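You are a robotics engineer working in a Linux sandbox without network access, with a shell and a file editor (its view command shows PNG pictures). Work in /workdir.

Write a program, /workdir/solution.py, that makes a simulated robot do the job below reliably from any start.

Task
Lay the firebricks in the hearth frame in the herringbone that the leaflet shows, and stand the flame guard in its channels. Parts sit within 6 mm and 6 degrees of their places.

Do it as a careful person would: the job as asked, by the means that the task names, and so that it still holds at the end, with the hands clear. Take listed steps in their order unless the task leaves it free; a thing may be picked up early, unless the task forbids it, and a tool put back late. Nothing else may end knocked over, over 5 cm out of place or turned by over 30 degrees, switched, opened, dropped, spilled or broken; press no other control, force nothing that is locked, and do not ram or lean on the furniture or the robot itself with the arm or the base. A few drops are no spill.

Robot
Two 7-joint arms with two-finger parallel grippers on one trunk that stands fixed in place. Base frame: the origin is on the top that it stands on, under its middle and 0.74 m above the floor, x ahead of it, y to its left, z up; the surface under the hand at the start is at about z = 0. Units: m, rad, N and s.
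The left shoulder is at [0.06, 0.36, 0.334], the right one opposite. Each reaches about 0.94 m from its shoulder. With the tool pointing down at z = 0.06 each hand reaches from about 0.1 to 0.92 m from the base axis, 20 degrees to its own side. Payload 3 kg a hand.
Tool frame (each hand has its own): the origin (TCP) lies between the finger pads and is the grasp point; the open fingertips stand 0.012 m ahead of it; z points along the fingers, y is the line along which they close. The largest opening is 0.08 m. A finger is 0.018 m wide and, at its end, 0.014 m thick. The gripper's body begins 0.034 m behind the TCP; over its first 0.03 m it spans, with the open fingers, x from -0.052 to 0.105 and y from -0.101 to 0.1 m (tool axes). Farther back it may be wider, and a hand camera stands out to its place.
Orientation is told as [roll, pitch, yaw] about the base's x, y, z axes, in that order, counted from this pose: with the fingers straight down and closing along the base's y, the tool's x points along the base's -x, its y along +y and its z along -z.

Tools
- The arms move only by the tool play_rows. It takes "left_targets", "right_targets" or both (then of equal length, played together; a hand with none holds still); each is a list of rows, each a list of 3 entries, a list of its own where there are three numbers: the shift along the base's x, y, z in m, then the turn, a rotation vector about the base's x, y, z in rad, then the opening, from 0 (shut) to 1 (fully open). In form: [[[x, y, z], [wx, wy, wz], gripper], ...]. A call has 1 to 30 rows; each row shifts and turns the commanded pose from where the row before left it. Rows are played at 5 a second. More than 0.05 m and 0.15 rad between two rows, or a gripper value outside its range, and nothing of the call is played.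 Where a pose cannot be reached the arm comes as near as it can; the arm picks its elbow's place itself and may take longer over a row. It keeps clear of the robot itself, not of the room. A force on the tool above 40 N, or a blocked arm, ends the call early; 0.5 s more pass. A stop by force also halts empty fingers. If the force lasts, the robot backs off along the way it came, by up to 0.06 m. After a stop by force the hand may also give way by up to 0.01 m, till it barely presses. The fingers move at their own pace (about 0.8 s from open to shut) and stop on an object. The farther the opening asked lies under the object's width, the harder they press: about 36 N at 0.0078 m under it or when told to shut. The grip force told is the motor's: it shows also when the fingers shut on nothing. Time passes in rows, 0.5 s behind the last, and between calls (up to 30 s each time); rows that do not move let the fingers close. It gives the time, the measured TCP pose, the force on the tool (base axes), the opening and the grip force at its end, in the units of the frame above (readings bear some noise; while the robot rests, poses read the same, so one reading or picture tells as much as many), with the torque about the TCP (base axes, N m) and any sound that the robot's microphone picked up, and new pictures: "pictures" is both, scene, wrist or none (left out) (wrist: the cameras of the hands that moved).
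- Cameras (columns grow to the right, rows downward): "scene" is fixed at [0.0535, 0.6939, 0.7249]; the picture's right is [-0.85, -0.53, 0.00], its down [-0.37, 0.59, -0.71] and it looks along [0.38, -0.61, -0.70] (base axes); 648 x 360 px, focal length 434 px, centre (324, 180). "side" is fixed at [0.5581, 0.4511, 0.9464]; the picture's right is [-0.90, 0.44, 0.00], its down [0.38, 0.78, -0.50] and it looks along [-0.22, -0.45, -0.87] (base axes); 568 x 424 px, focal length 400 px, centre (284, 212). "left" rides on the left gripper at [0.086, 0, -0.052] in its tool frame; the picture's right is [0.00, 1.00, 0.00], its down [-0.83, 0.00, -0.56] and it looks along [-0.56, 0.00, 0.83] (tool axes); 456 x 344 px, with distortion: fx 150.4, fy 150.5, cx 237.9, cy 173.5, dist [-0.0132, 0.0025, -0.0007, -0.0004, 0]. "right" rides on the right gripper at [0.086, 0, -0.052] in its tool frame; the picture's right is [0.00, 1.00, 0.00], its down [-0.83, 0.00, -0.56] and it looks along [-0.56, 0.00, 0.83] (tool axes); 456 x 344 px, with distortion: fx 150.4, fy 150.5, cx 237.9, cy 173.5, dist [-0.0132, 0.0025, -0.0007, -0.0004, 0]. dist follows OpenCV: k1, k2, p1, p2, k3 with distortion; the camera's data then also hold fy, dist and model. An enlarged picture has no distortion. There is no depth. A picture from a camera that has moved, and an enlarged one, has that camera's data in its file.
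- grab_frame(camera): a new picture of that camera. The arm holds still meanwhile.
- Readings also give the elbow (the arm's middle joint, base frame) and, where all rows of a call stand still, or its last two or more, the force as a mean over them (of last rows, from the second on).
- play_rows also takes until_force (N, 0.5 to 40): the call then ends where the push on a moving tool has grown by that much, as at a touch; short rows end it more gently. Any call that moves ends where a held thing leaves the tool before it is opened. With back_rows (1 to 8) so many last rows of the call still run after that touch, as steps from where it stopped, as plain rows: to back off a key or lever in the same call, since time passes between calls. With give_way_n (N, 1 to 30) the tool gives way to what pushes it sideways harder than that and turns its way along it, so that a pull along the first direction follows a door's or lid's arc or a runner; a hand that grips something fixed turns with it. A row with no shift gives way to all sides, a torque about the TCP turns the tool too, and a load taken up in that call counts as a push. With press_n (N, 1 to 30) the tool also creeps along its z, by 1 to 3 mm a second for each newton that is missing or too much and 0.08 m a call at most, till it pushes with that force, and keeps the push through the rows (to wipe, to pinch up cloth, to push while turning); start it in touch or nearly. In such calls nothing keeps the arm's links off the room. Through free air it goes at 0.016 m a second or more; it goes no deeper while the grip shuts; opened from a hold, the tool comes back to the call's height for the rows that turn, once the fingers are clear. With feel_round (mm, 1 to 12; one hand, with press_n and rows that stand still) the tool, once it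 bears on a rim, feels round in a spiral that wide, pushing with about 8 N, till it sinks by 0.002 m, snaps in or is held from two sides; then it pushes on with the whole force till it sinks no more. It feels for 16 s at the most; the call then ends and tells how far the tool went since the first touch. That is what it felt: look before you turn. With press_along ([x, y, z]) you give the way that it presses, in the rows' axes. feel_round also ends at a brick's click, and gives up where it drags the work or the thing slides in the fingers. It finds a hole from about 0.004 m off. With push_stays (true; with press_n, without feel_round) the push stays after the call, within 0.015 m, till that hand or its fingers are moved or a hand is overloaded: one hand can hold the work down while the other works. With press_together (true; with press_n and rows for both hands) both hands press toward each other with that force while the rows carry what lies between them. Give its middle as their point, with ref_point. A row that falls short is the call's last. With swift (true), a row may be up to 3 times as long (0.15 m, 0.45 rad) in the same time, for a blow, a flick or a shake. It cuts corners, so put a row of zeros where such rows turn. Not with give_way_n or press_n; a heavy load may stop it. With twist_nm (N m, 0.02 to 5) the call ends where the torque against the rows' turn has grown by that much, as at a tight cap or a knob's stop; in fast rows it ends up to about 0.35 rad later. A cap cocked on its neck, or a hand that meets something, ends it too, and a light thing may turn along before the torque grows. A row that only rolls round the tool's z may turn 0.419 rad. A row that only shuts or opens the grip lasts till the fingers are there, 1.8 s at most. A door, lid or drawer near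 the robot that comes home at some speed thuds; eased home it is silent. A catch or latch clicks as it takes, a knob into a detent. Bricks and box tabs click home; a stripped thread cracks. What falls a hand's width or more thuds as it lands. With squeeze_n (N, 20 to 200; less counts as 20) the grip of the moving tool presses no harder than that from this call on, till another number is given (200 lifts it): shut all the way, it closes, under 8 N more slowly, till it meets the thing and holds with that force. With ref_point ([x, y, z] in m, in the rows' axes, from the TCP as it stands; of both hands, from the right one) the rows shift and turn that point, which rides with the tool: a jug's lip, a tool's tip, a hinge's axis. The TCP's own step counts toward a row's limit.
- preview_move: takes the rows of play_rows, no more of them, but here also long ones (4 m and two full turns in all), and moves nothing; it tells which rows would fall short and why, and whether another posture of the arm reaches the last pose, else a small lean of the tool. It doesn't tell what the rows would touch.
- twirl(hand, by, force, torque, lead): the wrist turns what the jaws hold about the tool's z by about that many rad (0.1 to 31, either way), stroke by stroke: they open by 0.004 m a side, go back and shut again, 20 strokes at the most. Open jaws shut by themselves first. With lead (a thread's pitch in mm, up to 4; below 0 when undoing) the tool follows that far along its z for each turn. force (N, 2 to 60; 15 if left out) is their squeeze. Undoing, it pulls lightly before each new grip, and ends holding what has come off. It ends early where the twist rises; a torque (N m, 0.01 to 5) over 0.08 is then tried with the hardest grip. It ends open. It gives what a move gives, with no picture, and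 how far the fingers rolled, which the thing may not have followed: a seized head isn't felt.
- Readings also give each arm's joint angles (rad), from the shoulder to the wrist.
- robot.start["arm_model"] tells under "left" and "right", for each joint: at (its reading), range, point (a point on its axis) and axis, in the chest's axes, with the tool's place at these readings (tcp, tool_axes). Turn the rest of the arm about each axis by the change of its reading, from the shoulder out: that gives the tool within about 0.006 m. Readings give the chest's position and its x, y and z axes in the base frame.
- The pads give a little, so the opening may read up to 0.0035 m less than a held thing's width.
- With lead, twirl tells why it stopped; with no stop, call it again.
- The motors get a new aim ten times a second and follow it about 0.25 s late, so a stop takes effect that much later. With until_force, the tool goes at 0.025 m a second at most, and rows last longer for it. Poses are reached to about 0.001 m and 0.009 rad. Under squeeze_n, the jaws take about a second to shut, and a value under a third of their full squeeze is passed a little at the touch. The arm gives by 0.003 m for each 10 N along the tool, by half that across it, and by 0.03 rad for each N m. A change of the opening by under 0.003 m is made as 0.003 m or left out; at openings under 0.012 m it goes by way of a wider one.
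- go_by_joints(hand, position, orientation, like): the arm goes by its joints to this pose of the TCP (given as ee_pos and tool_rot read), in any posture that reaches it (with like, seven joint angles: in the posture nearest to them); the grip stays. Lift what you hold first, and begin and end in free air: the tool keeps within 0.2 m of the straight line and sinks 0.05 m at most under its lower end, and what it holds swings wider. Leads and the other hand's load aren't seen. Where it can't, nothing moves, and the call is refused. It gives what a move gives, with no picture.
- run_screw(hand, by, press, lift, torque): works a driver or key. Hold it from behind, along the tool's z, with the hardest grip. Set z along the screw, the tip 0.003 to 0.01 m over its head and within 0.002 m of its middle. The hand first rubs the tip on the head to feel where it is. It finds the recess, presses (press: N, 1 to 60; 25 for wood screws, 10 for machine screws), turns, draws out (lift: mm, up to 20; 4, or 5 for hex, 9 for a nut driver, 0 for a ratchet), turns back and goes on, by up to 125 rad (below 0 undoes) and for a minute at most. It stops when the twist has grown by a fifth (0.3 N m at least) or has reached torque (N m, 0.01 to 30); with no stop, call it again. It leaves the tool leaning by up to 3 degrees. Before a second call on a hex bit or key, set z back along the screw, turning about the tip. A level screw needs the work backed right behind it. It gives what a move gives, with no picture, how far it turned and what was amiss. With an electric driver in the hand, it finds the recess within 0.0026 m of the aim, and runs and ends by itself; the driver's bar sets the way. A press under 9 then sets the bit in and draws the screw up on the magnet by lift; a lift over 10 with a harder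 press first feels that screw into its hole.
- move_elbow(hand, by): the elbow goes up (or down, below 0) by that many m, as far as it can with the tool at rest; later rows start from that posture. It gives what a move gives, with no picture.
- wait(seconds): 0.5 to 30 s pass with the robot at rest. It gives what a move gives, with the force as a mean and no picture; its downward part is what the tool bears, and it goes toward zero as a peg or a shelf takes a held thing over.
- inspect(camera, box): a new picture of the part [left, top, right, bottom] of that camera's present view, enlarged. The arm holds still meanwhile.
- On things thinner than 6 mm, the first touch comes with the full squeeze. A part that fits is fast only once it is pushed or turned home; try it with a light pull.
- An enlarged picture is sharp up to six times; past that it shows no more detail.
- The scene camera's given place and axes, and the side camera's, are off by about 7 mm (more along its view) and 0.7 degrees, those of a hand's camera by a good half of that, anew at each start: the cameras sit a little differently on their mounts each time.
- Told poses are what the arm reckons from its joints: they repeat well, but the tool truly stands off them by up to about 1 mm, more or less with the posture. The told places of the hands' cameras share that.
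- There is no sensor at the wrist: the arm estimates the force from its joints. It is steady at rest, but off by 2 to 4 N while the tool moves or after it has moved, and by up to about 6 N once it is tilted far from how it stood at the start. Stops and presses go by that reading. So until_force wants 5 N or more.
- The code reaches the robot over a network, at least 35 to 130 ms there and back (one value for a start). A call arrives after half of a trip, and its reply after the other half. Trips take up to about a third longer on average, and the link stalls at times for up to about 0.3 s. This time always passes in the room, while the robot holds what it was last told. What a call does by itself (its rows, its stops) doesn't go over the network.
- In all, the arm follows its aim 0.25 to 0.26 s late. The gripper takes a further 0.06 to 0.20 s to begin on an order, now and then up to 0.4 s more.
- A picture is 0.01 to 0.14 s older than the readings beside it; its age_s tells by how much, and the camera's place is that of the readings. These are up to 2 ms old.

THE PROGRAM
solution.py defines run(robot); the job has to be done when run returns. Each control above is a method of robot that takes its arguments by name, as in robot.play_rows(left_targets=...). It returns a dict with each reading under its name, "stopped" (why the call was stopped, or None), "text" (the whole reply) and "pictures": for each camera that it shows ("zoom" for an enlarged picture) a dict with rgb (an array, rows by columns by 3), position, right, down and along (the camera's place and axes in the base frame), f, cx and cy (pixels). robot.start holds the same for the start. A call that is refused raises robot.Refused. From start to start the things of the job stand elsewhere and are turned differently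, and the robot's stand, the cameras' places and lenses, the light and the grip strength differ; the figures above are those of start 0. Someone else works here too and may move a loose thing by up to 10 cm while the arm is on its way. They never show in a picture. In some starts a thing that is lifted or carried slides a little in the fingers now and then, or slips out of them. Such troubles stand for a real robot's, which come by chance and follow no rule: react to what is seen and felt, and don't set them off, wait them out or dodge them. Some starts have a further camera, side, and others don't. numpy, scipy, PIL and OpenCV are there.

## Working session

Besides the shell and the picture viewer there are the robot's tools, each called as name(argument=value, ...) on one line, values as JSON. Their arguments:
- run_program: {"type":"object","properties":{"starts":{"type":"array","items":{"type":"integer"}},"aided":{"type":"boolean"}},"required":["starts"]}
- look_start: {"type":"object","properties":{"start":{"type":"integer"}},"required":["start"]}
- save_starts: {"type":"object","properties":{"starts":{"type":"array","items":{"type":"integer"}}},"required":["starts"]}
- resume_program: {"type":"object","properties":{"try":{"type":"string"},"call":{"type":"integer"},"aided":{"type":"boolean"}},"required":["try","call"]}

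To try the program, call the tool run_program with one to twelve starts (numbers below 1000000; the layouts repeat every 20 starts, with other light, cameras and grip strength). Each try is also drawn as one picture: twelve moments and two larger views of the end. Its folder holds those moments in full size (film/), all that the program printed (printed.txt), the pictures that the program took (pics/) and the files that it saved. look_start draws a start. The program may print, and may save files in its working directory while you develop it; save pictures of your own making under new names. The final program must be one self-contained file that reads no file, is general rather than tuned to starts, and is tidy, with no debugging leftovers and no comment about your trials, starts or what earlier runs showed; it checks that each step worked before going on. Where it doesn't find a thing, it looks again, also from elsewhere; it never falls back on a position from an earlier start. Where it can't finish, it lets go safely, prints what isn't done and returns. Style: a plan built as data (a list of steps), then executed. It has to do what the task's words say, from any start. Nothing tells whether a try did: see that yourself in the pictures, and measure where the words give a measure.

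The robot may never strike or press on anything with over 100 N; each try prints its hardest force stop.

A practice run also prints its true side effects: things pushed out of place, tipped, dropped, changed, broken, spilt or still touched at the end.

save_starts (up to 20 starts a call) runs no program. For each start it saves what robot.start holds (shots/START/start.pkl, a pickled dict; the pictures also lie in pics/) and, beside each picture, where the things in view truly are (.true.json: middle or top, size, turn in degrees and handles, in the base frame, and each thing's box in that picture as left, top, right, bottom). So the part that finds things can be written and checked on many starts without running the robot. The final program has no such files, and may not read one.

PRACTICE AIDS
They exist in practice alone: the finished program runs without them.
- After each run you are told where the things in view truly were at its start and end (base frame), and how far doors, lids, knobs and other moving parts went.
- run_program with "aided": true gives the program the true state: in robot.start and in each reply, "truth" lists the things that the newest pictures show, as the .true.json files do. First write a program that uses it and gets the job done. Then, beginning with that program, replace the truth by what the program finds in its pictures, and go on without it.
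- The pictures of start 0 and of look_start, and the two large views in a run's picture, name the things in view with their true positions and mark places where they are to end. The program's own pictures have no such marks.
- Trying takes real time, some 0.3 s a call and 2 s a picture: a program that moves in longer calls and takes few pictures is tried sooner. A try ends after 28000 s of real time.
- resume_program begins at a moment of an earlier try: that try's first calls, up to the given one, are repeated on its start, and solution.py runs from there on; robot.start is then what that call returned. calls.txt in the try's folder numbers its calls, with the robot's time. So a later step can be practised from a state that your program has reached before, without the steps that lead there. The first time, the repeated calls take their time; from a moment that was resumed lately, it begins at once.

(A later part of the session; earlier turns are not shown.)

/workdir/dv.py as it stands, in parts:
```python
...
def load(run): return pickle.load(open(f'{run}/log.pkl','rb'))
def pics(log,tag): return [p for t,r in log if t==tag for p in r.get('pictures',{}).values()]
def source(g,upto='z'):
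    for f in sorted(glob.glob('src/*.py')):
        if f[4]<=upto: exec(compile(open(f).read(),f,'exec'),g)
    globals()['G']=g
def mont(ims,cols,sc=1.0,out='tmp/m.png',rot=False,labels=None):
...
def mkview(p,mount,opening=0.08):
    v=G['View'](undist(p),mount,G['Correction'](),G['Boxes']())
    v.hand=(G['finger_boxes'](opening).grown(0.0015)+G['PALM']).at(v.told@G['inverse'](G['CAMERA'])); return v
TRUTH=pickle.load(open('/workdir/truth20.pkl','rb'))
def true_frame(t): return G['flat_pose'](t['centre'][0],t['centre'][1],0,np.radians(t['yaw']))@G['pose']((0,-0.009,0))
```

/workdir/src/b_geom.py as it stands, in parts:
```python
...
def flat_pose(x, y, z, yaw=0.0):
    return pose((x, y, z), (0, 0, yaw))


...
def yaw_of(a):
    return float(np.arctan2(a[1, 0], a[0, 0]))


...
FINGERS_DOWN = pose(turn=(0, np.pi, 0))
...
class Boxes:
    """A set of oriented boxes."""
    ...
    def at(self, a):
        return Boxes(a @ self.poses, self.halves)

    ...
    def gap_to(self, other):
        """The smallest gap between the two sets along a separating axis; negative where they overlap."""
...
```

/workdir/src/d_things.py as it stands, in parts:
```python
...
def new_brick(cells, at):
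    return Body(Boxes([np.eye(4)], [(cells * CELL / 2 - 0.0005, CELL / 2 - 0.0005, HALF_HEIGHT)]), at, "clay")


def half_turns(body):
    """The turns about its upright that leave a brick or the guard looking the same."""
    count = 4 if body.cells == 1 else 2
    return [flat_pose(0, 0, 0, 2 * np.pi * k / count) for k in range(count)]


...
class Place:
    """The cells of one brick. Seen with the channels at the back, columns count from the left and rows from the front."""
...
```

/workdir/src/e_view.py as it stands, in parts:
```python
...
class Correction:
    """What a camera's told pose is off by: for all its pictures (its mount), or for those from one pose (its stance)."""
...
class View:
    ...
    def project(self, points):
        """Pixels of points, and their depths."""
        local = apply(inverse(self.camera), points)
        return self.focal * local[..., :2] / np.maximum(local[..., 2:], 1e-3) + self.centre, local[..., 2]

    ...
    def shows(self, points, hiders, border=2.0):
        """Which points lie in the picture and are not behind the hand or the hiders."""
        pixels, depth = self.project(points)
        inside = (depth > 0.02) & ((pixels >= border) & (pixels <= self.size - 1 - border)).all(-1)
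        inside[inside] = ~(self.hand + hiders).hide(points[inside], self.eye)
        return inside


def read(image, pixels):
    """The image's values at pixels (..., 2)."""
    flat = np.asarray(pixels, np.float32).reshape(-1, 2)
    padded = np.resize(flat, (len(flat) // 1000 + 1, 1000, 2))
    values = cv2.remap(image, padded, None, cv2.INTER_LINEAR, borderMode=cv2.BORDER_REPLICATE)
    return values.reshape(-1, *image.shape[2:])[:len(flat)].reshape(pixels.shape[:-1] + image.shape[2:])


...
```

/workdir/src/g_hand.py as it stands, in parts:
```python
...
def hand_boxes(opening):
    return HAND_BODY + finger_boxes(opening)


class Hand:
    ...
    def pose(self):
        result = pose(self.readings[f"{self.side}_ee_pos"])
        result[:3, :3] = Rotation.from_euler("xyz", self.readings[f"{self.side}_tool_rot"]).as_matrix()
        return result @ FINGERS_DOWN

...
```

View /workdir/tmp/m.png

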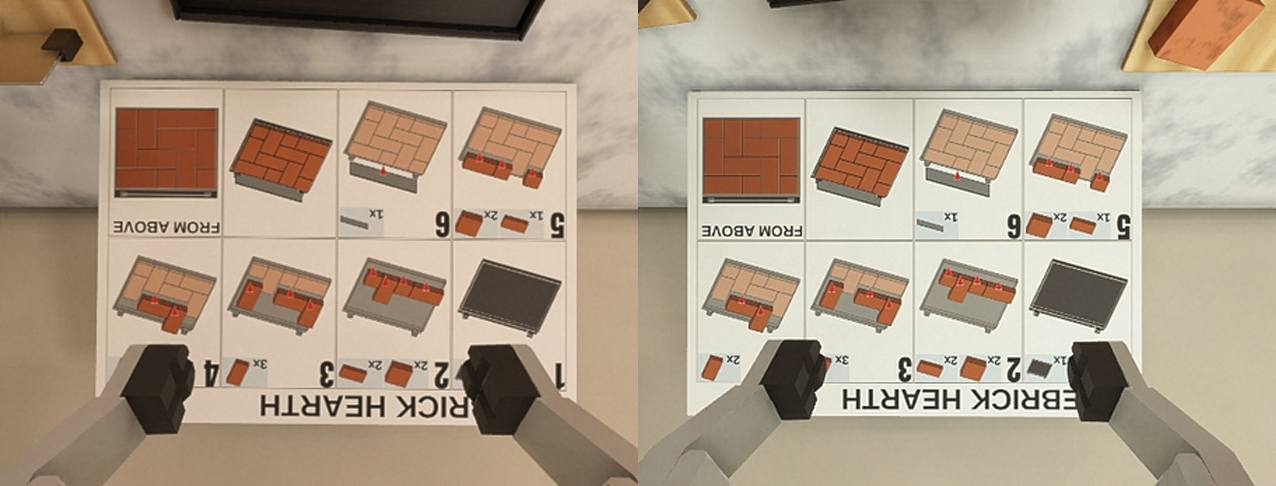

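```bash
cd /workdir; cat > tmp/t20.py <<'E'
import sys; sys.path.insert(0,'.')
from dv import *
source(globals(),'g')
PL=[Place(*map(int,s)) for s in '0021 2011 3012 4011 4112 1121 0112 1212 2221 2311 3321 0311'.split()]
for s in range(20):
    TR={t['name']:t for t in TRUTH[s]}; t=TR.get('firebrick hearth leaflet')
    if not t or 'hearth frame' not in TR: print(s,'missing'); continue
    lp=flat_pose(t['centre'][0],t['centre'][1],0,np.radians(t['yaw']+90))@pose((-0.0965,0,0)); lf=LEAFLET.at(lp)
    fr=true_frame(TR['hearth frame']); out=[]
    for p in PL:
        b=new_brick(p.cells,fr@p.pose)
        out.append(max(hand_boxes(0.056).at(b.pose@h@pose((0,0,0.015+0.0095))@FINGERS_DOWN).gap_to(lf) for h in half_turns(b)))
    g=max(hand_boxes(0.02).at(fr@GUARD_IN_FRAME@flat_pose(0,0,0.03-0.02+0.012,k)@FINGERS_DOWN).gap_to(lf) for k in (0,np.pi))
    print(s,fr[:2,3],round(np.degrees(yaw_of(fr))),lp[:2,3],'min brick gap',round(min(out)*1000),'guard',round(g*1000), TR.get('flame guard',{}).get('centre'),TR.get('flame guard',{}).get('yaw'))
for s in range(1,11):
    L=load(f'runs/004_start{s}'); out=[]
    for side,tag in(('right','rb'),('left','lb')):
        v0=mkview(L[0][1]['pictures'][side],Correction()); v=mkview(pics(L,tag)[0],Correction()); z=mkview(pics(L,tag+'z')[0],Correction())
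        P=np.array([np.array(t['centre'])+(0,0,0.011) for t in TRUTH[s] if t['name'].endswith('firebrick')]); P=P[z.shows(P,Boxes())]
        r=read(cv2.blur(z.redness,(9,9)),z.project(P)[0])
        out.append(f"{side} start {np.median(v0.redness):.2f} wide {np.median(v.redness):.2f} zoom {np.percentile(z.redness,[10,50,70])} bricks {r.min():.2f}-{r.max():.2f}")
    print(s,' | '.join(out))
E
python tmp/t20.py
```

```text
0 [ 0.29 -0.05] -101 [ 0.55 -0.07] min brick gap 120 guard 84 [0.49, -0.368, 0.038] -93.0
1 [ 0.4  -0.03] 87 [ 0.55 -0.05] min brick gap 17 guard 186 [0.51, -0.365, 0.038] -90.0
2 [ 0.34 -0.1 ] 6 [ 0.56 -0.1 ] min brick gap 44 guard 194 [0.484, -0.391, 0.038] -83.0
3 [ 0.36 -0.07] 176 [ 0.55 -0.04] min brick gap 26 guard 171 [0.51, -0.365, 0.038] -90.0
4 [ 0.37 -0.04] -87 [ 0.55 -0.06] min brick gap 32 guard 10 [0.493, -0.384, 0.038] -93.0
5 [ 0.34 -0.06] 7 [ 0.54 -0.05] min brick gap 36 guard 187 [0.51, -0.365, 0.038] -90.0
6 [ 0.34 -0.08] 170 [ 0.54 -0.1 ] min brick gap 37 guard 192 [0.494, -0.458, 0.038] -96.0
7 missing
8 [ 0.36 -0.06] 98 [ 0.54 -0.05] min brick gap 32 guard 212 [0.493, -0.354, 0.038] -87.0
9 [0.35 0.06] -17 [0.54 0.05] min brick gap 33 guard 138 [0.51, -0.265, 0.038] -90.0
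10 [ 0.33 -0.03] -176 [ 0.54 -0.05] min brick gap 48 guard 180 [0.51, -0.365, 0.038] -90.0
11 [ 0.33 -0.04] -85 [ 0.54 -0.05] min brick gap 57 guard 36 [0.51, -0.365, 0.038] -90.0
12 [ 0.34 -0.07] -90 [ 0.54 -0.1 ] min brick gap 57 guard 30 [0.509, -0.415, 0.038] -90.0
13 [ 0.33 -0.03] 178 [ 0.54 -0.05] min brick gap 46 guard 190 [0.501, -0.364, 0.038] -86.0
14 [ 0.4  -0.04] 178 [ 0.54 -0.05] min brick gap -12 guard 131 [0.51, -0.365, 0.038] -90.0
15 [ 0.28 -0.05] -92 [ 0.54 -0.05] min brick gap 110 guard 82 [0.499, -0.385, 0.038] -94.0
16 [ 0.36 -0.03] 170 [ 0.54 -0.06] min brick gap 18 guard 173 [0.501, -0.365, 0.038] -90.0
17 [ 0.39 -0.05] 86 [ 0.54 -0.05] min brick gap 18 guard 185 [0.502, -0.352, 0.038] -89.0
18 [ 0.38 -0.11] -83 [ 0.55 -0.12] min brick gap 27 guard 9 [0.485, -0.401, 0.038] -91.0
19 [ 0.35 -0.01] -17 [ 0.54 -0.06] min brick gap 30 guard 128 [0.477, -0.296, 0.038] -90.0
1 right start 0.01 wide 0.01 zoom [0.   0.01 0.02] bricks 0.28-0.36 | left start 0.03 wide 0.03 zoom [0.01 0.03 0.04] bricks 0.26-0.32
2 right start -0.00 wide -0.00 zoom [-0.02 -0.    0.01] bricks 0.23-0.32 | left start -0.03 wide -0.03 zoom [-0.08 -0.03 -0.03] bricks 0.19-0.23
3 right start -0.01 wide -0.01 zoom [-0.02 -0.01  0.  ] bricks 0.24-0.32 | left start -0.01 wide -0.01 zoom [-0.02 -0.01 -0.  ] bricks 0.23-0.30
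4 right start 0.03 wide 0.03 zoom [0.02 0.03 0.04] bricks 0.28-0.35 | left start 0.01 wide 0.01 zoom [-0.01  0.01  0.02] bricks 0.24-0.33
5 right start 0.01 wide 0.01 zoom [-0.    0.01  0.02] bricks 0.31-0.34 | left start 0.02 wide 0.01 zoom [0.   0.01 0.02] bricks 0.29-0.36
6 right start 0.03 wide 0.03 zoom [0.02 0.03 0.04] bricks 0.27-0.37 | left start 0.03 wide 0.03 zoom [-0.02  0.03  0.04] bricks 0.24-0.34
7 right start 0.00 wide 0.00 zoom [-0.    0.01  0.01] bricks 0.26-0.33 | left start -0.01 wide -0.01 zoom [-0.03 -0.01 -0.  ] bricks 0.21-0.34
8 right start 0.00 wide 0.00 zoom [-0.01  0.    0.01] bricks 0.27-0.34 | left start 0.01 wide 0.01 zoom [-0.01  0.01  0.02] bricks 0.25-0.31
9 right start -0.04 wide -0.04 zoom [-0.05 -0.04 -0.03] bricks 0.21-0.26 | left start -0.00 wide -0.00 zoom [-0.01 -0.    0.01] bricks 0.22-0.32
10 right start 0.00 wide 0.00 zoom [-0.01  0.01  0.01] bricks 0.24-0.32 | left start -0.04 wide -0.05 zoom [-0.07 -0.05 -0.04] bricks 0.15-0.26
```

```bash
cd /workdir; cat > tmp/t21.py <<'E'
import sys; sys.path.insert(0,'.')
from dv import *
source(globals(),'f')
ims=[]
for s in (1,2,4,6,8,9):
    L=load(f'runs/004_start{s}'); p=pics(L,'rbz')[0]; ims.append(255*(p['rgb']/255)**0.8)
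print(p['position'],p['f'],p['along'])
L=load('runs/006_start0'); 
for t,r in L:
    if t[0]=='g':
        for p in r.get('pictures',{}).values(): print(t,p['position'],p['along'],p['f'])
ims+=[255*(p['rgb']/255)**0.8 for p in pics(L,'gz')[:3]]
mont(ims,3,1.0,rot=True)
E
python tmp/t21.py
```

```text
[ 0.39 -0.38  0.38] 245.2 [ 0.15  0.   -0.99]
gv [ 0.38 -0.28  0.21] [ 0.39 -0.01 -0.92] 150.4
gz [ 0.38 -0.28  0.21] [ 0.39 -0.01 -0.92] 899.6
gz [ 0.38 -0.28  0.21] [ 0.39 -0.01 -0.92] 880.9
gv [ 0.46 -0.18  0.19] [ 0.1  -0.55 -0.83] 150.4
gz [ 0.46 -0.18  0.19] [ 0.1  -0.55 -0.83] 899.6
gz [ 0.46 -0.18  0.19] [ 0.1  -0.55 -0.83] 889.4
```

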